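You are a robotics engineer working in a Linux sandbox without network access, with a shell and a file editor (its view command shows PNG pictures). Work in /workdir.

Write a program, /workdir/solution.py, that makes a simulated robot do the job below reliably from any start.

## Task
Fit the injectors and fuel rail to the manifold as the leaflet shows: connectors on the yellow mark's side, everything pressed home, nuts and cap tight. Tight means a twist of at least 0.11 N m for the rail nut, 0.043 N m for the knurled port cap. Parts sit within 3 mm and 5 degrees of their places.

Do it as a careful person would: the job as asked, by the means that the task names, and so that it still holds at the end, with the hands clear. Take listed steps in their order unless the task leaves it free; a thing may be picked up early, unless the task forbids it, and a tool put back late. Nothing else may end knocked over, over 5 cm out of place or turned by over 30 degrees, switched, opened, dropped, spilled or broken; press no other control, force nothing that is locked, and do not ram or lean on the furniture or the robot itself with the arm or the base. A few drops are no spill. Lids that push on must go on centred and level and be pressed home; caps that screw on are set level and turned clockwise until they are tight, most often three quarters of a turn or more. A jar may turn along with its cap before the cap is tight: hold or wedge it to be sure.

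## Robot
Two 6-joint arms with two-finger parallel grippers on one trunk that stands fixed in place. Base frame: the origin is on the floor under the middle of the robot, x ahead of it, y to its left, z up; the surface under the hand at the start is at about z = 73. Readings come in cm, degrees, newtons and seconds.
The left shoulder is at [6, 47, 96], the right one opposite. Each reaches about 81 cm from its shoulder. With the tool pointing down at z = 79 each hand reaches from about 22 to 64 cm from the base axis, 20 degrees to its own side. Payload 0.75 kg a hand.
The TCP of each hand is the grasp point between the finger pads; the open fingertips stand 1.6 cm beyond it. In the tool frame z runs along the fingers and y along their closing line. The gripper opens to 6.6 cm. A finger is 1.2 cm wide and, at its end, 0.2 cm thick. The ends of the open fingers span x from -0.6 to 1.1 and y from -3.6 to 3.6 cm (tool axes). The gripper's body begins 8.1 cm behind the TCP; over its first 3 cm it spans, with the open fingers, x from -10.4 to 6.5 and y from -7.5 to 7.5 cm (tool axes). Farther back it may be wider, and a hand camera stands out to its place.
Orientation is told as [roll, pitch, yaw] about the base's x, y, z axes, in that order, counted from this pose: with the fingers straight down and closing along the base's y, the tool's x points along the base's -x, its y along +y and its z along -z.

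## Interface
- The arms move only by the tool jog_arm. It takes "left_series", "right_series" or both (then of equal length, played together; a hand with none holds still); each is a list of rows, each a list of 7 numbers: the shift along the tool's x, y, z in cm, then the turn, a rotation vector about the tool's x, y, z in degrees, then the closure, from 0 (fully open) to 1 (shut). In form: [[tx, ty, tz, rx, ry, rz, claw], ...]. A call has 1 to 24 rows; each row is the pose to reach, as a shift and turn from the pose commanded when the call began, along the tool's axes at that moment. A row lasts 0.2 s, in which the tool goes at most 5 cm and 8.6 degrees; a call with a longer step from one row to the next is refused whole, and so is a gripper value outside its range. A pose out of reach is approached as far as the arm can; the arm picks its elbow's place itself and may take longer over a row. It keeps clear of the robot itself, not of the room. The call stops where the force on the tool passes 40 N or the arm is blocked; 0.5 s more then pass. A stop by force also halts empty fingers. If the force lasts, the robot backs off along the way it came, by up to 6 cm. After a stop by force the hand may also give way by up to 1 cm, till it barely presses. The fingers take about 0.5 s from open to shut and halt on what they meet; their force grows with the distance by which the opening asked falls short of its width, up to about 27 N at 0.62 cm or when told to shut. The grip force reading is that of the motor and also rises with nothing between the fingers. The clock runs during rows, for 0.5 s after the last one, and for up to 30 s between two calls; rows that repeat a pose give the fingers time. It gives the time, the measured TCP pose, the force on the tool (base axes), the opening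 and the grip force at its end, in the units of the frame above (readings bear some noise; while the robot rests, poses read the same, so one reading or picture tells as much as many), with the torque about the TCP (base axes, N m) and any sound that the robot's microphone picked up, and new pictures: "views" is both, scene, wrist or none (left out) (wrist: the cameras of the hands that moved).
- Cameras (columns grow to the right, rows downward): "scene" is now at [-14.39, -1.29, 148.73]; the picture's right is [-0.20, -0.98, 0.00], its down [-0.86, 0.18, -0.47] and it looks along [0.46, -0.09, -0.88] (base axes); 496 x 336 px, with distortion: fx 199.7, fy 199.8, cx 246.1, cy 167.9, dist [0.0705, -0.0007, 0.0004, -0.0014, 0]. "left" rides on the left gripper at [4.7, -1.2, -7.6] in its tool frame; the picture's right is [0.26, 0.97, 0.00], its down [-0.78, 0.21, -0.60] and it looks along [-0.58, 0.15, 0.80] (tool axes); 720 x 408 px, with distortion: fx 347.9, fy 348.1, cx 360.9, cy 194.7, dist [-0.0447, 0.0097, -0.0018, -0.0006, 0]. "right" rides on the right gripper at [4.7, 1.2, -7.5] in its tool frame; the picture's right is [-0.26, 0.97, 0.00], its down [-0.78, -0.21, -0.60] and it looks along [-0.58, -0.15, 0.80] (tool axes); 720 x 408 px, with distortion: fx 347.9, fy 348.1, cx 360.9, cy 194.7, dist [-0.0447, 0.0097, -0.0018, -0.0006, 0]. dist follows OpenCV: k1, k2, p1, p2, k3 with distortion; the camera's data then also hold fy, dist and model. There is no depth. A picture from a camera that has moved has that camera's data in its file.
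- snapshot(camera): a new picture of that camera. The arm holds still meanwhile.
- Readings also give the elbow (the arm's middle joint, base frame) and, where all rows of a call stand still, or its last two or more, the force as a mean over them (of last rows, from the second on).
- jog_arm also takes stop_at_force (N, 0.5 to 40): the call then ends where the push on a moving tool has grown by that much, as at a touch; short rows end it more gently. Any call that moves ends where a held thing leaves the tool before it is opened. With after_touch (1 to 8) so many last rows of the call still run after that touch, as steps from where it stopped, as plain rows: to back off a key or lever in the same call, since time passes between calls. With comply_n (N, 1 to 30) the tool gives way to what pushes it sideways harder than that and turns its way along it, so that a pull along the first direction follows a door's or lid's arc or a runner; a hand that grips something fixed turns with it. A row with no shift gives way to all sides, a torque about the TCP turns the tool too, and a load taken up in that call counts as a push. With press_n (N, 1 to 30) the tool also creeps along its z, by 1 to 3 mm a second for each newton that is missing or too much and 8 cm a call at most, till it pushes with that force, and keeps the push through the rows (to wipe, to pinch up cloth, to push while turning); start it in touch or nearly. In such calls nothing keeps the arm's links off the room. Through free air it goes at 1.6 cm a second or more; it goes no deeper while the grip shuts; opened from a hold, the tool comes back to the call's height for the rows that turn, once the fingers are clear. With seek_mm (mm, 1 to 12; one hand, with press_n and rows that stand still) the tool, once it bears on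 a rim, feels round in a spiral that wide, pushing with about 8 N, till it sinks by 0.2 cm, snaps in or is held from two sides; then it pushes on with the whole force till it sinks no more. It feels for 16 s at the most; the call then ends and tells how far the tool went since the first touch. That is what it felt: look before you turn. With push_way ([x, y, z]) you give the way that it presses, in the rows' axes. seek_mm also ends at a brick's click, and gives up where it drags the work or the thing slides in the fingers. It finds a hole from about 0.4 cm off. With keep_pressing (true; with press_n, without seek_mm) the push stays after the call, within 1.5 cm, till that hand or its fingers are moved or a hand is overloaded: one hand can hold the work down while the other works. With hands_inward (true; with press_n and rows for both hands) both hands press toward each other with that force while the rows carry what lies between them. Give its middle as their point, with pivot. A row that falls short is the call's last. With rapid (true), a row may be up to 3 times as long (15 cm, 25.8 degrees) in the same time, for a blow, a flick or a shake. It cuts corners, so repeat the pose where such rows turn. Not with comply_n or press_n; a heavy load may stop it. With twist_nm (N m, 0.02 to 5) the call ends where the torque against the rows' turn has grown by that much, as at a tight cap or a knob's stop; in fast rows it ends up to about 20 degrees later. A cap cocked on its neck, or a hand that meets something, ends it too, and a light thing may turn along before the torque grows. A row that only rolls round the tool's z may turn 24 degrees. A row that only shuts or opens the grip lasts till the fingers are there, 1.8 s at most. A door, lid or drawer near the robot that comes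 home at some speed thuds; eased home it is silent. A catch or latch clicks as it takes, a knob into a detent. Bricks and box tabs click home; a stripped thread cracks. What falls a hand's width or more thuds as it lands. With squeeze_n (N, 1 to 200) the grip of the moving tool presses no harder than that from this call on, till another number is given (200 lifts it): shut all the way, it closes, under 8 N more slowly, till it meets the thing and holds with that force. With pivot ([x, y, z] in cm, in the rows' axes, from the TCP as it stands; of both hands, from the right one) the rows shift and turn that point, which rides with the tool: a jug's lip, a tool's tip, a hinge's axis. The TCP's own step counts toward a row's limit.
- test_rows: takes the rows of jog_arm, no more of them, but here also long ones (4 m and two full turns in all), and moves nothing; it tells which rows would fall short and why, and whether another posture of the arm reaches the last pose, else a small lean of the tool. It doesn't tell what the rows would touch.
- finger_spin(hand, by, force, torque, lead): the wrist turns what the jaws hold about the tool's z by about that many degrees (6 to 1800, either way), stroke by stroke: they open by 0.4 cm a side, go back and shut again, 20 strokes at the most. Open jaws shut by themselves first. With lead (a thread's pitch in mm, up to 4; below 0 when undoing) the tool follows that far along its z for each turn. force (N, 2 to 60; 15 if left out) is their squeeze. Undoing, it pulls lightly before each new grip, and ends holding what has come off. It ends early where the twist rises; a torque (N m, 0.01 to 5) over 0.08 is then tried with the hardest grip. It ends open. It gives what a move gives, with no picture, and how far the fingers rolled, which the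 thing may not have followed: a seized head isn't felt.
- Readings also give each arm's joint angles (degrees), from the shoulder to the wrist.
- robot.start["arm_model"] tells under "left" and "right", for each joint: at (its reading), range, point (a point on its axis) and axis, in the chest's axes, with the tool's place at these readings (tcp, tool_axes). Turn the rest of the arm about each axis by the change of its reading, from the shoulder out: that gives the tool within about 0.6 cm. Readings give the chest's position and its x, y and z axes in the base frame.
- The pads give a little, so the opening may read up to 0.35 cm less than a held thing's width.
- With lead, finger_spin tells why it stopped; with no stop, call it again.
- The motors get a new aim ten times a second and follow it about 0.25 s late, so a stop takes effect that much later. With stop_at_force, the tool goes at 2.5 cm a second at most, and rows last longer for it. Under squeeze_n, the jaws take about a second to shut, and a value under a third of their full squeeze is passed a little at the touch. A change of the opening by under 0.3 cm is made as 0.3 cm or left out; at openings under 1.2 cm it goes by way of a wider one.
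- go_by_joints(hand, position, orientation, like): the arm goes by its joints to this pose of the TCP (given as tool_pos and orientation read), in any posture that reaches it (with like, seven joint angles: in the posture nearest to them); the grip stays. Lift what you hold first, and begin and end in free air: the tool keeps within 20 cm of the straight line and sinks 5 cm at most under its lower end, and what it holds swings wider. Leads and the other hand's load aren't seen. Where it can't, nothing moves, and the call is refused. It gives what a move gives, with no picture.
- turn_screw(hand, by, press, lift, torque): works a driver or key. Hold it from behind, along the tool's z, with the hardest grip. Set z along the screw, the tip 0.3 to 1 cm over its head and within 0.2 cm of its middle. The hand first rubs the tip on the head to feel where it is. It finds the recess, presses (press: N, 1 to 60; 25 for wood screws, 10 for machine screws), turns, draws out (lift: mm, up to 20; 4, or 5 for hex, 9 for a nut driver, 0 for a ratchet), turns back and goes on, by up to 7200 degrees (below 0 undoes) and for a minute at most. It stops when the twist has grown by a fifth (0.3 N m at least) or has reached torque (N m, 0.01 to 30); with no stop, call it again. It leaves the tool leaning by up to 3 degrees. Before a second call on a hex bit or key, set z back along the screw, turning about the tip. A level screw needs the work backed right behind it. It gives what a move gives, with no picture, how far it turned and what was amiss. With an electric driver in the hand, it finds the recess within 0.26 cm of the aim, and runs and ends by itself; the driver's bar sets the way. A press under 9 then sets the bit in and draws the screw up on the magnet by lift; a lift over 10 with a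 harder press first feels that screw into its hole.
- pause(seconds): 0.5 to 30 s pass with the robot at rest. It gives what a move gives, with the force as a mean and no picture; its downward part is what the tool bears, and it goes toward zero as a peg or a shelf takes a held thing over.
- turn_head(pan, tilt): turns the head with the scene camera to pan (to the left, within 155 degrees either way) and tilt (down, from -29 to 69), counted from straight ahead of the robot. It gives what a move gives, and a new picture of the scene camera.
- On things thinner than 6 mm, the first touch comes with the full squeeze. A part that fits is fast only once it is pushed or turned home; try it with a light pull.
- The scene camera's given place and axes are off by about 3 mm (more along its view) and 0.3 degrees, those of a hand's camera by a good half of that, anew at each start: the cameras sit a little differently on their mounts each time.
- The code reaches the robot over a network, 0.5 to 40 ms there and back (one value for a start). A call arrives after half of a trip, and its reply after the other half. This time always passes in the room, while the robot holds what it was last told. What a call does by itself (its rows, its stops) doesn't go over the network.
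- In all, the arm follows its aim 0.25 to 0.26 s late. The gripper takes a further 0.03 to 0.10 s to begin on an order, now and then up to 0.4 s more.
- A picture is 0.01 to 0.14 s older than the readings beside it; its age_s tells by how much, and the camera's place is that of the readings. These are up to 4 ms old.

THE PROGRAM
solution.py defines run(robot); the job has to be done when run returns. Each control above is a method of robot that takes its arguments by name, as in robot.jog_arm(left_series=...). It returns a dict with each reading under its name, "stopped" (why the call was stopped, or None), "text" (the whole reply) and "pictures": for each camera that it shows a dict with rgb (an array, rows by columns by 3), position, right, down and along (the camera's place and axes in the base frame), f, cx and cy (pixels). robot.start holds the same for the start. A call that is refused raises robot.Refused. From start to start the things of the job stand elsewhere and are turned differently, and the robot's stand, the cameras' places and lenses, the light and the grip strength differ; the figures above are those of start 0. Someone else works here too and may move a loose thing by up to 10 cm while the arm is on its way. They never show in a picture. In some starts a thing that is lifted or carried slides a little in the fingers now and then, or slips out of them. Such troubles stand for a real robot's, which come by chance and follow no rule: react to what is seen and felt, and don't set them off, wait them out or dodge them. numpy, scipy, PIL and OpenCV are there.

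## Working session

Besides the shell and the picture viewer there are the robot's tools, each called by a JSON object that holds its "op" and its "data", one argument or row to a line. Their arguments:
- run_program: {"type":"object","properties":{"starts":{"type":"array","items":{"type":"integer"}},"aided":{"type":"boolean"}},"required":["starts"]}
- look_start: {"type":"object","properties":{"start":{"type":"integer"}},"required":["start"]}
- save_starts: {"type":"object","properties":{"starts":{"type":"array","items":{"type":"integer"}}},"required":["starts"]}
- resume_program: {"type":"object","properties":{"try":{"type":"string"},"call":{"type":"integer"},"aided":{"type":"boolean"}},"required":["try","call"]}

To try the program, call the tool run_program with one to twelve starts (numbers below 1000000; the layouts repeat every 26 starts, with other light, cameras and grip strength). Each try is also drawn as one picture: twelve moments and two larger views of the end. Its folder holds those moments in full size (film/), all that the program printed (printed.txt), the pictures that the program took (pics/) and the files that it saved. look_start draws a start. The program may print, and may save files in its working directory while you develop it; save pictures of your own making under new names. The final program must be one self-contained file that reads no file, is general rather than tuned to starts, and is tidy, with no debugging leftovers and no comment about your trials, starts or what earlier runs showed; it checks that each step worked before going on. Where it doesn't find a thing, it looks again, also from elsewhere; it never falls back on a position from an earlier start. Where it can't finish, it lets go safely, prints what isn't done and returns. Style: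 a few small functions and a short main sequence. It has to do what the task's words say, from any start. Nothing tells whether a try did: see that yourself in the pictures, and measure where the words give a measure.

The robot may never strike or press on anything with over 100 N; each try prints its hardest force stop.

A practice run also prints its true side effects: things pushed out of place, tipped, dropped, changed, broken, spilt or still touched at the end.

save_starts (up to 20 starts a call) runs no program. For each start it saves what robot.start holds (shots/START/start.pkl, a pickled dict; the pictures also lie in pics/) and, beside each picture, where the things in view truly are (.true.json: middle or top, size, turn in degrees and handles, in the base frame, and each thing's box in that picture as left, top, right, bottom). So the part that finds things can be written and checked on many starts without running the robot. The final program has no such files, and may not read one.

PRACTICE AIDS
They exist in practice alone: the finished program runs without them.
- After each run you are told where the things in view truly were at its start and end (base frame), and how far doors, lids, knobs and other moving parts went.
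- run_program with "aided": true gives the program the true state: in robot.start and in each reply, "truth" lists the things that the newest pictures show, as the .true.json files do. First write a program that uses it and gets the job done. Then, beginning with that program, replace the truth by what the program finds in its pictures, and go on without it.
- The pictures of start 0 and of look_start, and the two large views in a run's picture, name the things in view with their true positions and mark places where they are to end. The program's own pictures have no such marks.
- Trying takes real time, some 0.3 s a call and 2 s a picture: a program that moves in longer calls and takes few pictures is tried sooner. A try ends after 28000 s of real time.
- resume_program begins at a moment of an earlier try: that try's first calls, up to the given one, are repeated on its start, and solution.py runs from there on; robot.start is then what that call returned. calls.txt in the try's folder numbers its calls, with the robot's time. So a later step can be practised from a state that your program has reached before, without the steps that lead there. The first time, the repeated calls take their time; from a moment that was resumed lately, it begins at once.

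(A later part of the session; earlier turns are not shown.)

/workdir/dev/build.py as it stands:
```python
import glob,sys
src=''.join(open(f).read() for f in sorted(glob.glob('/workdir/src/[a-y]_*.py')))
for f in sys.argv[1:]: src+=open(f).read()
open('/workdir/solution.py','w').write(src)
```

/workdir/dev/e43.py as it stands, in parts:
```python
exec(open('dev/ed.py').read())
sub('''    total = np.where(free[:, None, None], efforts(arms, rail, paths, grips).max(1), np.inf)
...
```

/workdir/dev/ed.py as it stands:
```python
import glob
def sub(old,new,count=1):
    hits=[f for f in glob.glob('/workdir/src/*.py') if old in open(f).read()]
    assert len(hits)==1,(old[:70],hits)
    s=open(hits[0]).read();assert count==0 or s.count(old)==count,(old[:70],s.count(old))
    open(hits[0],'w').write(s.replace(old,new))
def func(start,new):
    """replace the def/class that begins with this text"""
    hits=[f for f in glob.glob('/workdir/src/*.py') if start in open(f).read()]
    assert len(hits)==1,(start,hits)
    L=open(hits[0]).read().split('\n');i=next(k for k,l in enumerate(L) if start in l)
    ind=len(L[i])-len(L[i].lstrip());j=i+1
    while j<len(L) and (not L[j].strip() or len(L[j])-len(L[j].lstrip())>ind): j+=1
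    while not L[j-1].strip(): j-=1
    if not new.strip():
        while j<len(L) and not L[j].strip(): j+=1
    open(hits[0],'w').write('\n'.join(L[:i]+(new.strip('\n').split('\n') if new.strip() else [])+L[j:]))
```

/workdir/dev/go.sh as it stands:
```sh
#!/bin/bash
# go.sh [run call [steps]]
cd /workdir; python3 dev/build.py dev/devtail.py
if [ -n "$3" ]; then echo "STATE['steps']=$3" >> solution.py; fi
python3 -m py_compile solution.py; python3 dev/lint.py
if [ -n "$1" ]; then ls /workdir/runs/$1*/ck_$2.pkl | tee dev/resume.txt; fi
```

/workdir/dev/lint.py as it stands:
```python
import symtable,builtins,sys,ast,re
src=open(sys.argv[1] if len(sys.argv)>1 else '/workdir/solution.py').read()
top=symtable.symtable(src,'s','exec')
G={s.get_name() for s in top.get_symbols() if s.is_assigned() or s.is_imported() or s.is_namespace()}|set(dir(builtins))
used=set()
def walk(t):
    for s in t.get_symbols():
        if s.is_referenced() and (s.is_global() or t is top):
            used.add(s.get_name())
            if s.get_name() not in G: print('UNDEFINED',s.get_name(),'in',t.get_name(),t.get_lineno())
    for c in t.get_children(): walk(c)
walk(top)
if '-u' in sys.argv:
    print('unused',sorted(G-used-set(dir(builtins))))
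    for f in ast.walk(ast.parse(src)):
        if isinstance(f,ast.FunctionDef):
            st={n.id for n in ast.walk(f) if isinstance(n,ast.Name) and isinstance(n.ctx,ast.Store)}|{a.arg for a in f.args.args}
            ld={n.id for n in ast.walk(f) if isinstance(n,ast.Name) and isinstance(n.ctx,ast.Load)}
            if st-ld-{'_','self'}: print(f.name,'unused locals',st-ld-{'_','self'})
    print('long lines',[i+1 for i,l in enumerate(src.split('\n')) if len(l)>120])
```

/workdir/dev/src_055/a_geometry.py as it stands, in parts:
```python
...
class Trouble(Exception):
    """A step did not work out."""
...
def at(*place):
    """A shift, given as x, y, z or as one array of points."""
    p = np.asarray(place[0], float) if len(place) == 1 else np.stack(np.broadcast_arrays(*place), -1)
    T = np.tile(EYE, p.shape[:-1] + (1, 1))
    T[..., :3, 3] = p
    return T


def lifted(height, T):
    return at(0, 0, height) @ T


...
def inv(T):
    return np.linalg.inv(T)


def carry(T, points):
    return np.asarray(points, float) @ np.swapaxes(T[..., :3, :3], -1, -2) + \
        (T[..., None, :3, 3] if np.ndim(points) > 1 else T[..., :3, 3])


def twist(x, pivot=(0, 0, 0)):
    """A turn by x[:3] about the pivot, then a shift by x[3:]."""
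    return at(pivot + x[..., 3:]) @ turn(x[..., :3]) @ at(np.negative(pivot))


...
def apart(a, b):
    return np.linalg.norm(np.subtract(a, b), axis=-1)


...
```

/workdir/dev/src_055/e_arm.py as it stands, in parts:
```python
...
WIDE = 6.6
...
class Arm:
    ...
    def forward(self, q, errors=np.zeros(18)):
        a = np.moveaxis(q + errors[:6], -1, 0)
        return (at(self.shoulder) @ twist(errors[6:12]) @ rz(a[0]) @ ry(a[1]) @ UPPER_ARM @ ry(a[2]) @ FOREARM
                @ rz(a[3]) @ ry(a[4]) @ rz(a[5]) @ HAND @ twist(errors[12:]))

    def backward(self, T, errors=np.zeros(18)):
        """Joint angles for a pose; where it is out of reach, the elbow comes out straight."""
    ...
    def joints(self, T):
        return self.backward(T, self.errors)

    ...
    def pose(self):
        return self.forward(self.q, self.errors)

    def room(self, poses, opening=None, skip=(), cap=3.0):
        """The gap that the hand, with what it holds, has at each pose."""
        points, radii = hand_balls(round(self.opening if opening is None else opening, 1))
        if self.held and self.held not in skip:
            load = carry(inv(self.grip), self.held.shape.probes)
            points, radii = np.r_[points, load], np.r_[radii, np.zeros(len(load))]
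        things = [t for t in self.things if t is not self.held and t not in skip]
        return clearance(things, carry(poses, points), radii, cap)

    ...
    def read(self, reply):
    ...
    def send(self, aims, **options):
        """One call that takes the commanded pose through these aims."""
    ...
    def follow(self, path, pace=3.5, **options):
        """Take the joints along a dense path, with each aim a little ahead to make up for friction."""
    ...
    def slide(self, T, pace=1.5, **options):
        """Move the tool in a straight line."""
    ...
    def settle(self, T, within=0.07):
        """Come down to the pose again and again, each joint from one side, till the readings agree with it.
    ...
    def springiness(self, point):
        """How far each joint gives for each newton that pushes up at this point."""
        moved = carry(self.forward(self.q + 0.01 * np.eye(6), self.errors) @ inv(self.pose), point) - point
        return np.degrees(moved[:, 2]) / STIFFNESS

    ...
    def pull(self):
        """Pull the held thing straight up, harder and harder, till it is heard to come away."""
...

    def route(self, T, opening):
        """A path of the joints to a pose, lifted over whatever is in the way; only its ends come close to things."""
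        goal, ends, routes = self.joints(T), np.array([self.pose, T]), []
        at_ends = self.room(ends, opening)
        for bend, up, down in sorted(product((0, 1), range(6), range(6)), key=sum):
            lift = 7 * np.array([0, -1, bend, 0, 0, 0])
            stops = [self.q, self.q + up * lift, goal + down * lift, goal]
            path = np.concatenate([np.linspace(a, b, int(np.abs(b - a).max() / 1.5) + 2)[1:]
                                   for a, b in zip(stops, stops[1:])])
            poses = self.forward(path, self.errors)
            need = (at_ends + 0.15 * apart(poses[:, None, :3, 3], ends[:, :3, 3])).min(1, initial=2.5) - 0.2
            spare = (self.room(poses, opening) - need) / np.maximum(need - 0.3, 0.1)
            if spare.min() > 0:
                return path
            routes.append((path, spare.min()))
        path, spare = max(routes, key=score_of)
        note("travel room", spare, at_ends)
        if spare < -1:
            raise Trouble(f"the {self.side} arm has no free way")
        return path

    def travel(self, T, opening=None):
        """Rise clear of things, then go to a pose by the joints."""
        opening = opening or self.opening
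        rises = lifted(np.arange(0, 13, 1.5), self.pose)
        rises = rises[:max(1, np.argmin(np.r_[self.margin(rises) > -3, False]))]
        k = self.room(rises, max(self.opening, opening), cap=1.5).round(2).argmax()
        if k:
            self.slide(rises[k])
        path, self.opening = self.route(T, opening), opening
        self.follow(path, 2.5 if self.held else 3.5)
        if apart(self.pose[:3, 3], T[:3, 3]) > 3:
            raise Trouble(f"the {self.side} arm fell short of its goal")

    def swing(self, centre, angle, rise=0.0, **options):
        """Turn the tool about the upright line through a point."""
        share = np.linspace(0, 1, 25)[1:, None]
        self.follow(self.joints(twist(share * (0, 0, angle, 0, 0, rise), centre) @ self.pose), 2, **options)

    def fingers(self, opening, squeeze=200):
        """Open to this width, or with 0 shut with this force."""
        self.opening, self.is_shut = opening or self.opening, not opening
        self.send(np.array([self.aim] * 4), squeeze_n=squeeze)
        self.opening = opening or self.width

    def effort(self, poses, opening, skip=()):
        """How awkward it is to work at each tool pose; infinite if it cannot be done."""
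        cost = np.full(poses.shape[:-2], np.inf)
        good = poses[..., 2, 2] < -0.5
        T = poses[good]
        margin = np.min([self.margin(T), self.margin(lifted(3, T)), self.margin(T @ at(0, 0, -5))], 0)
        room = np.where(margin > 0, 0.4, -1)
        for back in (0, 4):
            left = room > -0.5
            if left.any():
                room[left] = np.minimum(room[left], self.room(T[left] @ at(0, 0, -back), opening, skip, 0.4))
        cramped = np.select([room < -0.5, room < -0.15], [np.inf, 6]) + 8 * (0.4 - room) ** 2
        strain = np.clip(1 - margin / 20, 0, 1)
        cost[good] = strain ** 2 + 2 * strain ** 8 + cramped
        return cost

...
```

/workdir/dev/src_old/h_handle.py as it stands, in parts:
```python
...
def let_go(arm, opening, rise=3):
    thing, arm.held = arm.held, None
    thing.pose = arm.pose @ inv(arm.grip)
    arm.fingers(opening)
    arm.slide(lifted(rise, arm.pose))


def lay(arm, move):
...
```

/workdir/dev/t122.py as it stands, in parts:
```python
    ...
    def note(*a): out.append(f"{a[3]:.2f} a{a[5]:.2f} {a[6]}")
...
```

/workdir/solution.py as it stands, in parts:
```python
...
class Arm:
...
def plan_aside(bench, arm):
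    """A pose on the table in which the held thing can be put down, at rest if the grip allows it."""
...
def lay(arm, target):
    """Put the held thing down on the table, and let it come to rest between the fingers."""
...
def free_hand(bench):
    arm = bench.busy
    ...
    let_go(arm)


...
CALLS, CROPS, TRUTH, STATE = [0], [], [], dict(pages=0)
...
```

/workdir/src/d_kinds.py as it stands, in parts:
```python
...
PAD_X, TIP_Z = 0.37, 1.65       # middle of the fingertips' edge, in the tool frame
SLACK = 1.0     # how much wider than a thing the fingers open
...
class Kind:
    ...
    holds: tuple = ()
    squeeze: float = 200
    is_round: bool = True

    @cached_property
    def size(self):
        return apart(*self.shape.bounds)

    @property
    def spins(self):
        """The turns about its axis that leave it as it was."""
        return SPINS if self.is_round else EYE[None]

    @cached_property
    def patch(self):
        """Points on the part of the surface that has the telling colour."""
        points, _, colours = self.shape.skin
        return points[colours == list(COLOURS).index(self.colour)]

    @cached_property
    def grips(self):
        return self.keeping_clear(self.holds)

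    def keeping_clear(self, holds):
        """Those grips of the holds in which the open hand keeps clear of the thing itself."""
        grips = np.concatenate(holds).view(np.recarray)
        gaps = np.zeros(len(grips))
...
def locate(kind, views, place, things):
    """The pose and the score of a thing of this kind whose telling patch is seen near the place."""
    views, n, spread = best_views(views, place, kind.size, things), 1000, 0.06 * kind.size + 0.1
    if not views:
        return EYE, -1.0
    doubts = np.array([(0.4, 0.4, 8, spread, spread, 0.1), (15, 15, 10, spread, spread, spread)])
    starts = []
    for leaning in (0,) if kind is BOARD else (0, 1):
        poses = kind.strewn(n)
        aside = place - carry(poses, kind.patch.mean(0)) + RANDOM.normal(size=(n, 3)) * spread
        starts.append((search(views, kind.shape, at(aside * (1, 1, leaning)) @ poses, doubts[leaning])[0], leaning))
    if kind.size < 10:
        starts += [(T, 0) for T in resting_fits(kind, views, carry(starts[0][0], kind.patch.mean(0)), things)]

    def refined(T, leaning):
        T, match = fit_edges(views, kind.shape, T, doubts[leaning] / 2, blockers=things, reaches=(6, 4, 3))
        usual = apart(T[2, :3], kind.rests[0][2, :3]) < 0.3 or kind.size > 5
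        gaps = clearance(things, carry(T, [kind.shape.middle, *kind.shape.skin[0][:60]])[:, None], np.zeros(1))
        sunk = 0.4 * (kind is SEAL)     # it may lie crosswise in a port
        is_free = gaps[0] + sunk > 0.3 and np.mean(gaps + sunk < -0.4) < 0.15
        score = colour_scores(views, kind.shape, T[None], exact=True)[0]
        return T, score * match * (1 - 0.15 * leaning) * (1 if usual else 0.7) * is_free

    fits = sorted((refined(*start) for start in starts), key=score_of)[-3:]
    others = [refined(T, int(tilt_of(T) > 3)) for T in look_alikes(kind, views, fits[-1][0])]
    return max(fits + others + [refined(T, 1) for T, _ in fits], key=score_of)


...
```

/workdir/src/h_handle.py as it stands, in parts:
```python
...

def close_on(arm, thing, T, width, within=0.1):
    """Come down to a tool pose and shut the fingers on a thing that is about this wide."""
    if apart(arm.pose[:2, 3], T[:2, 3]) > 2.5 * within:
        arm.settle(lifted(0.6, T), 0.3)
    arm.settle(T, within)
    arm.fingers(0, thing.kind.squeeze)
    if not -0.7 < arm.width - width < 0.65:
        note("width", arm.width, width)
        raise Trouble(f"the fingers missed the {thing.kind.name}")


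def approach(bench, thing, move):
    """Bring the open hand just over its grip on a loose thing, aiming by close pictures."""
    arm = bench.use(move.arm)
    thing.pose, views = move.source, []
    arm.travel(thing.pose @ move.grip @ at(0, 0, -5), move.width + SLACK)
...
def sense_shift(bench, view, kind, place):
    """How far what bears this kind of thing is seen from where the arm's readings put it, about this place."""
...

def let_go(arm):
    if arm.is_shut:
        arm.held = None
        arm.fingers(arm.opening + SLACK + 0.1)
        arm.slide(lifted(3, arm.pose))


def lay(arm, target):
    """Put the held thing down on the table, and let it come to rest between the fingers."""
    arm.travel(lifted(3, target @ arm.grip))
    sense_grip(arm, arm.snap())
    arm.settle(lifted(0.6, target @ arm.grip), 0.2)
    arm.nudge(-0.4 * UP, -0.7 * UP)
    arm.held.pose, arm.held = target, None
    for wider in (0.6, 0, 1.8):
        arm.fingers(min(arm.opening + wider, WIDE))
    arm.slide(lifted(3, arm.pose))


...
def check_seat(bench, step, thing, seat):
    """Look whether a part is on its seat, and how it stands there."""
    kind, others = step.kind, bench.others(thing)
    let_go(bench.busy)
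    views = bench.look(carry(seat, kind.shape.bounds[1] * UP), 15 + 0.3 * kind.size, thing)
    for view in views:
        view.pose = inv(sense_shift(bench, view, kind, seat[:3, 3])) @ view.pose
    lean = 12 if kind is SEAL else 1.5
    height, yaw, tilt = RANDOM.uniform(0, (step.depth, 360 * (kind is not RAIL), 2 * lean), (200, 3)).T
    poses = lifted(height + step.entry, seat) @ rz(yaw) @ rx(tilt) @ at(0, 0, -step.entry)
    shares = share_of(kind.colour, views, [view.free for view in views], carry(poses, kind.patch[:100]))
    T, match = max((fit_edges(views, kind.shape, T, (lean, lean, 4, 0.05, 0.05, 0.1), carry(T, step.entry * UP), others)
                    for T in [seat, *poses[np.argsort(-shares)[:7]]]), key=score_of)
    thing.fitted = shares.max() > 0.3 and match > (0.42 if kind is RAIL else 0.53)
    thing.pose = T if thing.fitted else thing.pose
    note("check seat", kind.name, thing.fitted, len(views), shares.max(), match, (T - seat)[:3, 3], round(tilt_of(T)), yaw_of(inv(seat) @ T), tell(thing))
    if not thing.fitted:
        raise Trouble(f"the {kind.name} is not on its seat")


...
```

View /workdir/v/o.jpg

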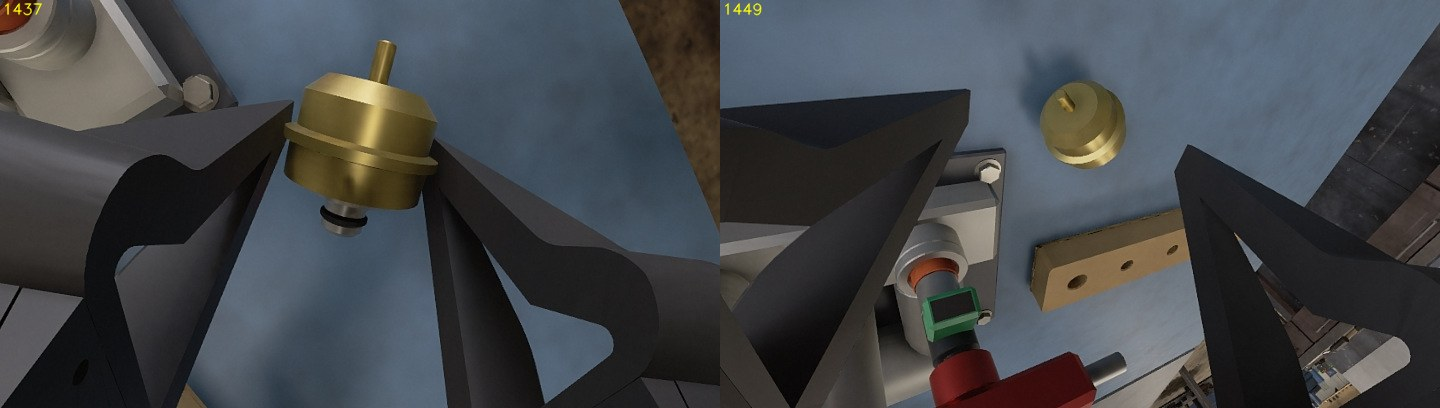

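```bash
cd /workdir && python3 - <<'E'
exec(open('dev/ed.py').read())
sub('''    def room(self, poses, opening=None, skip=(), cap=3.0):''','''    @property
    def is_hemmed_in(self):
        """Whether something keeps the fingers from opening."""
        return not self.is_shut and self.width < self.opening - 0.6

    def in_reach(self, poses):
        """The first of these poses, as far as the joints can follow them."""
        fine = self.margin(poses) > min(self.margin(self.pose), 0) - 3
        return poses[:max(1, np.argmin(np.r_[fine, False]))]

    def room(self, poses, opening=None, skip=(), cap=3.0):''')
sub('''        rises = lifted(np.arange(0, 13, 1.5), self.pose)
        rises = rises[:max(1, np.argmin(np.r_[self.margin(rises) > -3, False]))]
''','''        rises = self.in_reach(lifted(np.arange(0, 13, 1.5), self.pose))
''')
sub('''        self.follow(self.joints(twist(share * (0, 0, angle, 0, 0, rise), centre) @ self.pose), 2, **options)
''','''        poses = self.in_reach(twist(share * (0, 0, angle, 0, 0, rise), centre) @ self.pose)
        note("SHORT SWING", len(poses)) if len(poses) < 24 else 0  # dbg
        self.follow(self.joints(poses), 2, **options)
''')
sub('''    def route(self, T, opening):''','''    def wriggle(self):
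        """Work the fingertips out of a bore, by twisting them to and fro under a light pull."""
        tip = (PAD_X, 0, TIP_Z)
        twists = twist(np.outer((0, 1, 1, 0, -1, -1, 0), (0, 0, 6, 0, 0, 0)), carry(self.aim, tip))
        aims, spring = self.backward(twists @ self.aim), self.springiness(carry(self.pose, tip))
        for force in range(6, 25, 3):
            if self.is_hemmed_in and not self.reply["stopped"]:
                self.send(self.forward(aims + force * spring))
                note("wriggle", force, self.force, self.width)

    def route(self, T, opening):''')
func("def let_go",'''def let_go(arm):
    if arm.is_shut or arm.is_hemmed_in:
        arm.held = None
        arm.fingers(arm.opening + (SLACK + 0.1) * arm.is_shut)
        arm.wriggle()
        arm.slide(lifted(3, arm.pose))
''')
sub('''        for back in (0, 4):
            left = room > -0.5
            if left.any():
                room[left] = np.minimum(room[left], self.room(T[left] @ at(0, 0, -back), opening, skip, 0.4))
''','''        for stage in stages:
            left = room > -0.5
            if left.any():
                room[left] = np.minimum(room[left], self.room(stage[left], opening, skip, 0.4))
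''')
sub('''        margin = np.min([self.margin(T), self.margin(lifted(3, T)), self.margin(T @ at(0, 0, -5))], 0)
''','''        stages = np.array([T, T @ at(0, 0, -4), lifted(3, T)])      # at work, coming and leaving
        margin = np.min([self.margin(T), self.margin(lifted(3, T)), self.margin(T @ at(0, 0, -5))], 0)
''')
sub('''    arm.held.pose, arm.held = target, None
    for wider in (0.6, 0, 1.8):
        arm.fingers(min(arm.opening + wider, WIDE))
''','''    thing, arm.held = arm.held, None
    thing.pose = target
    has_room = arm.room(lifted(np.arange(1, 8), arm.pose), min(arm.opening + 2.4, WIDE), [thing]).min() > 0.1
    for wider in (0.6, 0, 1.8 if has_room else 0.4):
        arm.fingers(min(arm.opening + wider, WIDE))
''')
sub('''    for view in views:
        view.pose = inv(sense_shift(bench, view, kind, seat[:3, 3])) @ view.pose
''','''    if not views:
        raise Trouble(f"no hand gets a view of the {kind.name}'s seat")
    for view in views:
        view.pose = inv(sense_shift(bench, view, kind, seat[:3, 3])) @ view.pose
''')
func("def close_on",'''def close_on(arm, thing, T, width, within=0.1):
    """Come down to a tool pose and shut the fingers on a thing that is about this wide."""
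    if apart(arm.pose[:2, 3], T[:2, 3]) > 2.5 * within:
        arm.settle(lifted(0.6, T), 0.3)
    arm.settle(T, within)
    arm.fingers(0, thing.kind.squeeze)
    if thing.fitted and arm.width > width + 0.65:       # the fingertips have caught what the thing stands on
        note("too wide", arm.width)
        arm.fingers(width + SLACK)
        arm.settle(lifted(0.25, T), within)
        arm.fingers(0, thing.kind.squeeze)
    if not -0.7 < arm.width - width < 0.65:
        note("width", arm.width, width)
        raise Trouble(f"the fingers missed the {thing.kind.name}")
''')
E
dev/go.sh 056_start223 113
```

```text
/workdir/runs/056_start223/ck_113.pkl
```

```bash
cd /workdir && cat src/c_vision.py | sed -n 1,215p
```

```text
# ---------------------------------------------------------------- pictures

# Each colour as ranges of log(red / green), log(blue / green) and log brightness against the table.
COLOURS = {
    "table": ((-0.9, -0.1), (0.1, 0.6), (-0.95, 0.4)),
    "light": ((-0.1, 0.15), (-0.2, 0.08), (-0.25, 2)),
    "white": ((-0.1, 0.15), (-0.2, 0.08), (-0.1, 2)),
    "grey": ((-0.11, 0.2), (-0.2, 0.1), (-1.2, 2)),
    "dark": ((-0.6, 0.25), (-0.2, 0.5), (-4, -0.6)),
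    "glossy": ((-0.11, 0.2), (-0.2, 0.12), (-4, 0.5)),
    "red": ((0.45, 3), (-0.15, 0.4), (-4, 1)),
    "orange": ((0.45, 2), (-1.2, -0.12), (-2.5, 1)),
    "brass": ((-0.1, 0.4), (-2, -0.2), (-2, 2)),
    "wood": ((0.05, 0.35), (-0.6, -0.15), (-1, 1)),
    "yellow": ((-0.05, 0.35), (-3, -0.35), (-0.6, 2)),
    "green": ((-2, -0.2), (-0.8, -0.05), (-2.5, 1)),
    "blue": ((-3, -0.4), (0.4, 2), (-1.6, 0.2)),
}
TABLE_TINT = np.array([0.82, 1.0, 1.21])


class View:
    """A picture with its camera's pose, and a mask of what the robot's own fingers leave free."""

    def __init__(self, picture):
        self.rgb = picture["rgb"]
        self.focus, self.centre = np.array([picture["f"], picture["fy"]]), np.array([picture["cx"], picture["cy"]])
        self.dist = np.array(picture["dist"], float)
        self.pose = at(picture["position"])
        axes = np.transpose([picture["right"], picture["down"], picture["along"]])
        self.pose[:3, :3] = Rotation.from_matrix(axes).as_matrix()
        self.free = np.ones(self.rgb.shape[:2], np.uint8)

    @property
    def eye(self):
        return self.pose[:3, 3]

    @property
    @lru_cache(6)
    def smooth(self):
        return cv2.GaussianBlur(np.float32(255 * np.linspace(0, 1, 256) ** 0.8)[self.rgb], (0, 0), 0.8)

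    @property
    @lru_cache(3)
    def edge_maps(self):
        """For each of eight directions, a blurred map of the edges across it."""
        gx, gy = cv2.Sobel(self.smooth, -1, 1, 0) / 8, cv2.Sobel(self.smooth, -1, 0, 1) / 8
        xx, xy, yy = (np.einsum("ijk,ijk->ij", a, b) for a, b in ((gx, gx), (gx, gy), (gy, gy)))
        slopes = [np.sqrt(np.abs(c * c * xx + 2 * c * s * xy + s * s * yy))
                  for c, s in np.float32(rz(np.arange(8) * 22.5)[:, :2, 0])]
        edges = (np.maximum(slopes[k] - 1.5 * slopes[k - 4], 0) for k in range(8))
        maps = (cv2.GaussianBlur(edge / (edge + 4) * self.free, (0, 0), 2.5) for edge in edges)
        return np.array([near - cv2.blur(near, (31, 31)) for near in maps])

    @cached_property
    def colours(self):
        """For each pixel, one bit for each colour that it has."""
        rgb = cv2.GaussianBlur(self.rgb.astype(np.float32), (0, 0), 0.7) + 4
        r, g, b = rgb.transpose(2, 0, 1)
        table = (b > 1.25 * r) & (g > 1.05 * r) & (b > 1.05 * g) & (b > 70) & (self.free > 0)
        tint = np.median(rgb[table], 0) if table.sum() > 3000 else 140 * TABLE_TINT
        r, g, b = np.log(rgb * np.float32(TABLE_TINT / tint)).transpose(2, 0, 1)
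        hues = np.dstack([r - g, b - g, g])
        return sum(np.uint16(cv2.inRange(hues, *zip(*ranges)) & 1) << k for k, ranges in enumerate(COLOURS.values()))

    def shows(self, colour):
        return np.uint8(self.colours >> list(COLOURS).index(colour) & 1)

    def project(self, points):
        p = (points - self.eye) @ self.pose[:3, :3]
        x, y = np.moveaxis(np.clip(p[..., :2] / np.maximum(p[..., 2:], 0.2), -2, 2), -1, 0)
        k1, k2, p1, p2, _ = self.dist
        r = x * x + y * y
        k = 1 + k1 * r + k2 * r * r + 2 * (p1 * y + p2 * x)
        return np.stack([x * k + p2 * r, y * k + p1 * r], -1) * self.focus + self.centre

    def on_level(self, pixels, z):
        """Where the rays through the pixels reach this height."""
        flat = cv2.undistortPoints(((pixels - self.centre) / self.focus).reshape(-1, 1, 2), np.eye(3), self.dist)
        rays = np.c_[flat[:, 0], np.ones(len(flat))] @ self.pose[:3, :3].T
        return self.eye + rays * (z - self.eye[2]) / np.minimum(rays[:, 2:], -1e-3)

    def cells(self, pixels):
        """Row and column of each pixel, and whether it is free to see."""
        size = np.array(self.free.shape[::-1])
        u, v = np.moveaxis(np.clip(pixels + 0.5, 0, size - 1).astype(int), -1, 0)
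        return v, u, (self.free[v, u] > 0) & ((pixels > 2) & (pixels < size - 3)).all(-1)

    def sees(self, points):
        return self.cells(self.project(points))[2]

    def without(self, hulls, T):
        """The mask of free pixels, less the outlines of these convex bodies at this pose."""
        free = self.free.copy()
        for corners in hulls:
            outline = cv2.convexHull(self.project(carry(T, corners)).round().astype(np.int32))
            cv2.fillPoly(free, [outline], 0)
            cv2.polylines(free, [outline], True, 0, 5)
        return free

    def outline(self, shape, T, blockers=(), anywhere=False):
        """The shape's visible edge points, their pixels and the edges' normals in the picture."""
        points, ways = shape.edges(carry(inv(T), self.eye))
        points, ways = carry(T, points), ways @ T[:3, :3].T
        pixels = self.project(points)
        tangents = self.project(points + 0.01 * ways) - pixels
        length = np.linalg.norm(tangents, axis=1) * apart(points, self.eye) * 100 / self.focus[0]
        seen = (self.cells(pixels)[2] | anywhere) & (length > 0.1 + np.arange(len(points)) * 0.5 % 0.81)
        seen[seen] = ~hidden(points[seen], self.eye, blockers)
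        return points[seen], pixels[seen], unit(tangents[seen])[:, ::-1] * (1, -1)

    def steps(self, pixels, normals, reach):
        """Offsets and strengths of the colour steps met along each normal."""
        offsets = np.arange(-reach - 1, reach + 1.1, 0.5)
        profile, image = 0, self.smooth
        for aside in (-1.2, 0, 1.2):
            start = pixels + aside * normals[:, ::-1] * (1, -1)
            line = (start[:, None] + normals[:, None] * offsets[:, None]).astype(np.float32)
            profile = profile + cv2.remap(image, line, None, cv2.INTER_LINEAR, borderMode=cv2.BORDER_REPLICATE)
        slope = np.linalg.norm(profile[:, 2:] - profile[:, :-2], axis=2) / 5.2
        before, here, after = slope[:, :-2], slope[:, 1:-1], slope[:, 2:]
        peak = (here >= before) & (here > after) & (here > 2)
        nudge = 0.25 * (before - after) / np.minimum(before - 2 * here + after, -1e-6)
        return offsets[2:-2] + np.where(peak, nudge, 0), np.where(peak, here / (here + 6), 0)

    def flow(self, points, pivot):
        """How far the points move in the picture for each unit of a twist about the pivot."""
        moved = carry(twist(0.01 * np.eye(6), pivot), points)
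        return np.moveaxis(self.project(moved) - self.project(points), 0, -1) * 100


def hidden(points, eye, things, grow=-0.03):
    result = np.zeros(len(points), bool)
    for thing in things:
        back = inv(thing.pose)
        result |= thing.shape.hides(carry(back, points), carry(back, eye), grow)
    return result


def fit_edges(views, shape, T, doubt, pivot=None, blockers=(), reaches=(8, 4, 3)):
    """Move the shape's edges onto those in the pictures; gives the pose and the share that matches.

    doubt tells how far the pose may be off, in degrees and cm: one figure each, or three.
    """
    pivot = carry(T, shape.middle) if pivot is None else pivot
    prior, x = np.diag(np.repeat(doubt, 6 // len(doubt)) ** -2.0), np.zeros(6)
    for reach in reaches:
        found = []
        for view in views:
            points, pixels, normals = view.outline(shape, twist(x, pivot) @ T, blockers)
            if len(points) > 5:
                flow = np.einsum("ni,nij->nj", normals, view.flow(points, pivot + x[3:]))
                found.append((*view.steps(pixels, normals, reach), flow))
        if not found:
            return T, 0.0
        offsets, strengths, flow = map(np.concatenate, zip(*found))
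        dx = np.zeros(6)
        for blur in np.geomspace(reach / 2, max(reach / 5, 0.7), 6):
            weights = strengths * np.exp(-0.5 * ((offsets - (flow @ dx)[:, None]) / blur) ** 2)
            total = weights.sum(1)
            match = total / (total + 0.15)
            pull = flow.T * match / (4 * blur ** 2)
            dx = np.linalg.solve(pull @ flow + prior, pull @ ((weights * offsets).sum(1) / (total + 1e-9)) - prior @ x)
        x += dx
    return twist(x, pivot) @ T, match.sum() / max(len(match), 40)


def edge_scores(view, shape, poses):
    """How well the shape's edges match the picture at each of many poses near the first."""
    points, _, normals = view.outline(shape, poses[0], anywhere=True)
    pick = RANDOM.permutation(len(points))[:400]
    bins = np.round(np.arctan2(normals[pick, 1], normals[pick, 0]) * 8 / np.pi).astype(int) % 8
    scores = []
    for part in np.array_split(poses @ inv(poses[0]), len(poses) // 400 + 1):
        v, u, seen = view.cells(view.project(carry(part, points[pick])))
        scores.append((view.edge_maps[bins, v, u] * seen).sum(1) / (len(pick) + 20))
    return np.concatenate(scores)


def colour_scores(views, shape, poses, exact=False):
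    """How well the shape's colours fill its outline, and end there, at each pose: from -1 to 1.

    Only an exact score takes account of how the shape hides itself.
    """
    points, normals, colours = (a[:1200 if exact else 240] for a in shape.skin)
    total = count = 0
    for view in views:
        eyes = carry(inv(poses), view.eye)[:, None]
        facing = (unit(eyes - points) * normals).sum(-1)
        rim = (np.abs(facing) < 0.2) & (colours > 0)
        weights = np.where(rim, 0.6, np.maximum(facing, 0))
        halo = max(1.5 * shape.step, 2.5 * apart(eyes[0, 0], points[0]) / view.focus[0])
        probes = points + halo * rim[..., None] * normals
        if exact:
            weights = weights * ~shape.hides(probes + rim[..., None] * (probes - eyes), eyes)
        v, u, seen = view.cells(view.project(carry(poses, probes)))
        bits = view.colours[v, u]
        match = (bits >> colours & 1) - ((bits & 1) == (colours > 0))
        total += (weights * seen * match * np.where(rim, -1, 1)).sum(1)
        count += (weights * np.maximum(seen, 0.1 if exact else 0.5)).sum(1)
    return total / count


def search(views, shape, poses, doubt, floor=TABLE):
    """Start from many poses and breed the one whose colours match best, above the floor."""
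    for scale in (1, 0.7, 0.5, 0.3, 0.2, 0.1):
        sunk = np.maximum(floor - 0.1 - carry(poses, shape.corners)[..., 2].min(1), 0)
        scores = colour_scores(views, shape, poses) - 0.5 * sunk
        best = poses[np.argsort(-scores)[:15]]
        parents = np.repeat(best, 15, 0)
        x = RANDOM.normal(size=(len(parents), 6)) * np.repeat(doubt, 6 // len(doubt)) * scale
        poses = np.concatenate([best, twist(x, carry(parents, shape.middle)) @ parents])
    return best[0], scores.max()
```

```bash
cd /workdir && python3 - <<'E'
exec(open('dev/ed.py').read())
sub('''        self.opening, self.is_shut = opening or self.opening, not opening
        self.send(np.array([self.aim] * 4), squeeze_n=squeeze)
        self.opening = opening or self.width
''','''        self.opening, self.is_shut = min(opening, WIDE) or self.opening, not opening
        self.send(np.array([self.aim] * 4), squeeze_n=squeeze)
        if self.is_shut:
            self.opening = self.width
''')
sub("        arm.fingers(min(arm.opening + wider, WIDE))\n","        arm.fingers(arm.opening + wider)\n")
E
dev/go.sh 056_start223 113 1
```

```text
/workdir/runs/056_start223/ck_113.pkl
```

{"op": "resume_program", "data": {
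  "try": "056_start223",
  "call": 113,
  "aided": true
}}

```text
start 223: the program ran to its end; ended at 320 s after 67 calls; force stops 0; side effects: none; picture: runs/061_start223/film.png
truly, at the start (base frame, cm): orange injector seal middle [55.2, 22.9, 73.5], turned 60.0 degrees; orange injector seal middle [44.2, 16.8, 73.5], turned -160.0 degrees; orange injector seal middle [54.7, 38.7, 73.5], turned 71.0 degrees; rail spacer middle [67.9, -42.3, 74.2], turned 13.0 degrees; rail spacer middle [46.8, -35.6, 74.2], turned -43.0 degrees; red fuel rail middle [43.7, -3.1, 75.3], turned -92.0 degrees; tested injector middle [45.0, 42.7, 73.9], turned 100.0 degrees; tested injector middle [53.2, 31.8, 73.9], turned -85.0 degrees; tested injector middle [65.5, 50.3, 73.9], turned 130.0 degrees; tested injector middle [48.3, 23.4, 73.9], turned -115.0 degrees; rail nut middle [37.0, -22.1, 73.5], turned -41.0 degrees; pressure regulator middle [70.0, 27.3, 75.1], turned -147.0 degrees; knurled port cap middle [52.2, -11.8, 73.8], turned 146.0 degrees
truly, at the end (base frame, cm): orange injector seal middle [56.5, -4.0, 77.3], turned 141.0 degrees; rail spacer middle [67.9, -42.3, 74.2], turned 13.0 degrees; rail spacer middle [46.8, -35.6, 74.2], turned -43.0 degrees; red fuel rail middle [43.7, -3.1, 75.3], turned -92.0 degrees; tested injector middle [45.0, 42.7, 73.9], turned 100.0 degrees; tested injector middle [53.2, 31.8, 73.9], turned -85.0 degrees; tested injector middle [65.5, 50.3, 73.9], turned 130.0 degrees; tested injector middle [48.3, 23.4, 73.9], turned -115.0 degrees; pressure regulator middle [70.0, 27.3, 75.1], turned -147.0 degrees; knurled port cap middle [52.2, -11.8, 73.8], turned 146.0 degrees; leaflet middle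 [88.3, -2.1, 86.3], turned -73.0 degrees; drilled board middle [63.0, 32.5, 74.2], turned -90.0 degrees
    ~~~~~~~^^^^^^^^^^^^^^^^^^^^^^^^
  File "solution.py", line 2193, in persist
    if STATE['count'] >= STATE.get('skip', 0) + STATE.get('steps', 99): raise SystemError('enough')
                                                                        ^^^^^^^^^^^^^^^^^^^^^^^^^^^
SystemError: enough
```

```bash
cd /workdir && cat runs/061_start223/notes.txt | grep -v -E "manifold|in hand" | cut -c1-200 | head -40
```

```text
[115] CHECKPOINT before seal cpu 1
[122] inspect seal [0.65] [44.19 17.17 73.07] 0.48 | true [44.2, 16.8] z [73.0, 74.1] tilt 0 yaw -160 mine-true [-0.   0.4  0.1]
[122] plan seal left direct cost 0.57 2.93 pitch 45.0 top True hold w1.85s0.0
[125] hover 0.74 0.9 [ 0.04 -0.   -0.07] [-0.46 -0.3   0.  ]
[128] hover 0.72 0.9 [-0.01 -0.01  0.  ] [-0.31 -0.06  0.  ]
[130] settle [0.09]
[131] shut 1.69 3.3 [ 0.12 -0.04  0.19] [-0.1   0.22 -0.12]
[140] settle [0.16]
[143] settle [0.03]
[146] lowered [-0.05  0.09  0.42] [-12.8  10.    6.7]
[150] push 3.1 [ 6. 11. 13.] [0.16 0.24 0.25] [0.01 0.03] [-1.9  2.3 16.4]
[159] before press | true [56.5, -4.0] z [77.2, 78.4] tilt 2 yaw 140 mine-true [ 0.1  0.3 -0.4]
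[164] settle [0.43 0.27 0.15 0.06]
[171] push 5.6 [ 3.  8. 10. 15. 18. 21.] [0.21 0.33 0.67 0.75 0.81 0.84] [-0.02 -0.01] [ 4.5  4.1 27. ]
[172] pressed -0.24 tilt 39.9
[180] check seat seal True 2 0.91 0.72 [-0.01  0.01 -0.07] 1 88.53 | true [56.5, -4.0] z [76.8, 77.9] tilt 0 yaw 141 mine-true [ 0.1  0.3 -0. ]
[180] DONE seal | true [56.5, -4.0] z [76.8, 77.9] tilt 0 yaw 141 mine-true [0.1 0.3 0.1]
[180] Traceback (most recent call last):
  File "solution.py", line 2204, in run
    _run(robot)
    ~~~~^^^^^^^
  File "solution.py", line 2095, in run
    for name in assemble(bench):
                ~~~~~~~~^^^^^^^
  File "solution.py", line 2079, in assemble
    if not persist(bench, fit, step, seat):
           ~~~~~~~^^^^^^^^^^^^^^^^^^^^^^^^
  File "solution.py", line 2193, in persist
    if STATE['count'] >= STATE.get('skip', 0) + STATE.get('steps', 99): raise SystemError('enough')
                                                                        ^^^^^^^^^^^^^^^^^^^^^^^^^^^
SystemError: enough

[180] cpu 3.28
```

```bash
cd /workdir && dev/go.sh 056_start223 154 1
```

```text
/workdir/runs/056_start223/ck_154.pkl
```

{"op": "resume_program", "data": {
  "try": "056_start223",
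  "call": 154,
  "aided": true
}}

```text
start 223: the program ran to its end; ended at 373 s after 39 calls; force stops 1, the hardest at 40 N; side effects: none; picture: runs/062_start223/film.png
truly, at the start (base frame, cm): orange injector seal middle [55.2, 22.9, 73.5], turned 60.0 degrees; orange injector seal middle [44.2, 16.8, 73.5], turned -160.0 degrees; orange injector seal middle [54.7, 38.7, 73.5], turned 71.0 degrees; rail spacer middle [67.9, -42.3, 74.2], turned 13.0 degrees; rail spacer middle [46.8, -35.6, 74.2], turned -43.0 degrees; red fuel rail middle [43.7, -3.1, 75.3], turned -92.0 degrees; tested injector middle [45.0, 42.7, 73.9], turned 100.0 degrees; tested injector middle [53.2, 31.8, 73.9], turned -85.0 degrees; tested injector middle [65.5, 50.3, 73.9], turned 130.0 degrees; tested injector middle [48.3, 23.4, 73.9], turned -115.0 degrees; rail nut middle [37.0, -22.1, 73.5], turned -41.0 degrees; pressure regulator middle [70.0, 27.3, 75.1], turned -147.0 degrees; knurled port cap middle [52.2, -11.8, 73.8], turned 146.0 degrees
truly, at the end (base frame, cm): orange injector seal middle [56.5, -4.0, 77.3], turned -135.0 degrees; rail spacer middle [67.9, -42.3, 74.2], turned 13.0 degrees; rail spacer middle [46.8, -35.6, 74.2], turned -43.0 degrees; red fuel rail middle [43.7, -3.1, 75.3], turned -92.0 degrees; tested injector middle [45.0, 42.7, 73.9], turned 100.0 degrees; tested injector middle [53.2, 31.8, 73.9], turned -85.0 degrees; tested injector middle [65.5, 50.3, 73.9], turned 130.0 degrees; tested injector middle [48.3, 23.4, 73.9], turned -115.0 degrees; pressure regulator middle [70.0, 27.3, 75.1], turned -147.0 degrees; knurled port cap middle [52.2, -11.8, 73.8], turned 146.0 degrees; leaflet middle [88.3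, -2.1, 86.3], turned -73.0 degrees; drilled board middle [63.0, 32.5, 74.2], turned -90.0 degrees
Trouble: resumed
    ~~~~~~~^^^^^^^^^^^^^^^^^^^^^^^^
  File "solution.py", line 2193, in persist
    if STATE['count'] >= STATE.get('skip', 0) + STATE.get('steps', 99): raise SystemError('enough')
                                                                        ^^^^^^^^^^^^^^^^^^^^^^^^^^^
SystemError: enough
```

```bash
cd /workdir && cat runs/062_start223/notes.txt | grep -v -E "manifold|in hand|^ " | cut -c1-200 | head -20; dev/go.sh 049_start110 347 1
```

```text
[156] TROUBLE resumed
[156] CHECKPOINT trouble cpu 0
[158] wriggle 6 [ 19.  -14.7  -9.6] 2.63
[166] check seat seal True 2 0.91 0.68 [-0.04  0.04  0.22] 10 -109.54 | true [56.5, -4.0] z [76.9, 78.3] tilt 10 yaw -136 mine-true [ 0.1  0.3 -0. ]
[170] before press | true [56.5, -4.0] z [76.9, 78.3] tilt 10 yaw -136 mine-true [ 0.1  0.3 -0.2]
[176] settle [0.39 0.3  0.3  0.13 0.13]
[184] push 4.6 [ 4.  9. 12. 15. 20. 21. 22.] [0.26 0.35 0.55 0.61 0.65 0.67 0.72] [-0.09  0.1 ] [ 0.4  0.5 26.2]
[185] pressed -0.18 tilt 39.85
[193] check seat seal True 2 0.91 0.72 [-0.01 -0.03 -0.07] 1 -53.62 | true [56.5, -4.0] z [76.8, 77.9] tilt 0 yaw -135 mine-true [ 0.1  0.3 -0. ]
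[193] DONE seal | true [56.5, -4.0] z [76.8, 77.9] tilt 0 yaw -135 mine-true [0.1 0.3 0.1]
[193] Traceback (most recent call last):
SystemError: enough

[193] cpu 1.52
/workdir/runs/049_start110/ck_347.pkl
```

{"op": "resume_program", "data": {
  "try": "049_start110",
  "call": 347,
  "aided": true
}}

```text
start 110: the program ran to its end; ended at 620 s after 36 calls; force stops 1, the hardest at 40 N; side effects: none; picture: runs/063_start110/film.png
truly, at the start (base frame, cm): orange injector seal middle [39.3, 13.4, 73.5], turned -103.0 degrees; orange injector seal middle [61.6, 37.4, 73.5], turned -31.0 degrees; orange injector seal middle [32.3, 21.4, 73.5], turned 105.0 degrees; orange injector seal middle [36.2, 20.2, 73.5], turned 68.0 degrees; rail spacer middle [49.1, -33.7, 74.2], turned 15.0 degrees; rail spacer middle [48.3, -37.9, 74.2], turned -171.0 degrees; red fuel rail middle [34.8, -9.0, 75.3], turned -72.0 degrees; tested injector middle [44.1, 40.8, 73.9], turned 94.0 degrees; tested injector middle [69.1, 18.1, 73.9], turned 107.0 degrees; tested injector middle [35.1, 29.8, 73.9], turned 43.0 degrees; tested injector middle [30.9, 15.0, 73.9], turned 150.0 degrees; rail nut middle [38.8, -35.5, 73.5], turned 61.0 degrees; rail nut middle [31.7, -42.5, 73.5], turned -134.0 degrees; pressure regulator middle [38.2, 23.6, 75.1], turned -131.0 degrees; knurled port cap middle [54.2, -19.5, 73.8], turned 89.0 degrees; drilled board middle [48.0, 22.5, 74.2], turned -90.0 degrees
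truly, at the end (base frame, cm): orange injector seal middle [41.5, -14.0, 77.3], turned 148.0 degrees; rail spacer middle [49.1, -33.7, 74.2], turned 15.0 degrees; rail spacer middle [48.3, -37.9, 74.2], turned -171.0 degrees; red fuel rail middle [34.8, -9.0, 75.3], turned -72.0 degrees; tested injector middle [44.1, 40.8, 73.9], turned 94.0 degrees; tested injector middle [69.1, 18.1, 73.9], turned 107.0 degrees; tested injector middle [35.1, 29.8, 73.9], turned 43.0 degrees; tested injector middle [30.9, 15.0, 73.9], turned 150.0 degrees; rail nut middle [38.8, -35.5, 73.5], turned 61.0 degrees; pressure regulator middle [38.2, 23.6, 75.1], turned -131.0 degrees; knurled port cap middle [27.8, -11.4, 73.8], turned -56.0 degrees; leaflet middle [73.6, -19.8, 86.3], turned -102.0 degrees; drilled board middle [48.0, 22.5, 74.2], turned -90.0 degrees
Trouble: resumed
    ~~~~~~~^^^^^^^^^^^^^^^^^^^^^^^^
  File "solution.py", line 2193, in persist
    if STATE['count'] >= STATE.get('skip', 0) + STATE.get('steps', 99): raise SystemError('enough')
                                                                        ^^^^^^^^^^^^^^^^^^^^^^^^^^^
SystemError: enough
```

```bash
cd /workdir && cat runs/063_start110/notes.txt | grep -v -E "manifold|in hand|^ " | cut -c1-200 | head -20
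```

```text
[349] TROUBLE resumed
[349] CHECKPOINT trouble cpu 1
[351] wriggle 6 [-3.2  9.6  1.1] 2.57
[360] check seat seal True 2 0.91 0.68 [-0.    0.04  0.21] 11 79.63 | true [41.6, -14.0] z [76.8, 78.4] tilt 12 yaw 147 mine-true [-0.1  0.4 -0.1]
[363] before press | true [41.6, -14.0] z [76.8, 78.4] tilt 12 yaw 147 mine-true [-0.2  0.5 -0.3]
[369] settle [0.1  0.07 0.1  0.03]
[375] push 6.0 [ 2. 10. 16. 20. 22.] [0.25 0.51 0.56 0.61 0.66] [-0.14  0.03] [ 1.5  2.8 27.5]
[376] pressed -0.19 tilt 24.21
[383] check seat seal True 2 0.9 0.72 [ 0.05 -0.02 -0.05] 0 0.0 | true [41.5, -14.0] z [76.8, 77.9] tilt 0 yaw 148 mine-true [-0.   0.4 -0. ]
[383] DONE seal | true [41.5, -14.0] z [76.8, 77.9] tilt 0 yaw 148 mine-true [-0.1  0.5  0. ]
[383] Traceback (most recent call last):
SystemError: enough

[383] cpu 1.74
```

```bash
cd /workdir && python3 - <<'E'
exec(open('dev/ed.py').read())
func("def free_hand",'''def free_hand(bench):
    """Put the load aside, unless it is on its seat or proves to be stuck fast, and let go."""
    arm, start = bench.busy, bench.busy.pose
    try:
        if arm.held and not arm.held.fitted:
            lay(arm, plan_aside(bench, arm))
    except Trouble:
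        if not arm.reply["stopped"] or apart(arm.pose[:3, 3], start[:3, 3]) > 1:
            raise
    let_go(arm)
''')
E
cat > dev/hook_fault.py <<'E'

FAULTS = np.random.default_rng()
STATE['limit'] = 4200
_follow, _settle = Arm.follow, Arm.settle
def follow(self, path, pace=3.5, **options):
    if STATE.get('count') and FAULTS.random() < (0.03 if self.held else 0.012):
        _follow(self, path[:FAULTS.integers(len(path)) + 1], pace, **options)
        note('FAULT', '<'.join(f.name for f in traceback.extract_stack()[-2:-6:-1]))
        raise Trouble('x')
    _follow(self, path, pace, **options)
def settle(self, T, within=0.07):
    _settle(self, T, within)
    if FAULTS.random() < 0.012:
        note('FAULT', 'settle<' + '<'.join(f.name for f in traceback.extract_stack()[-2:-5:-1]))
        raise Trouble('x')
Arm.follow, Arm.settle = follow, settle
_print = print
def print(*a):
    if a[0] != 'Trouble: x': _print(*a)
E
dev/go.sh; cat dev/hook_fault.py >> solution.py; cp -r src dev/src_063
```

```text
(no output)
```

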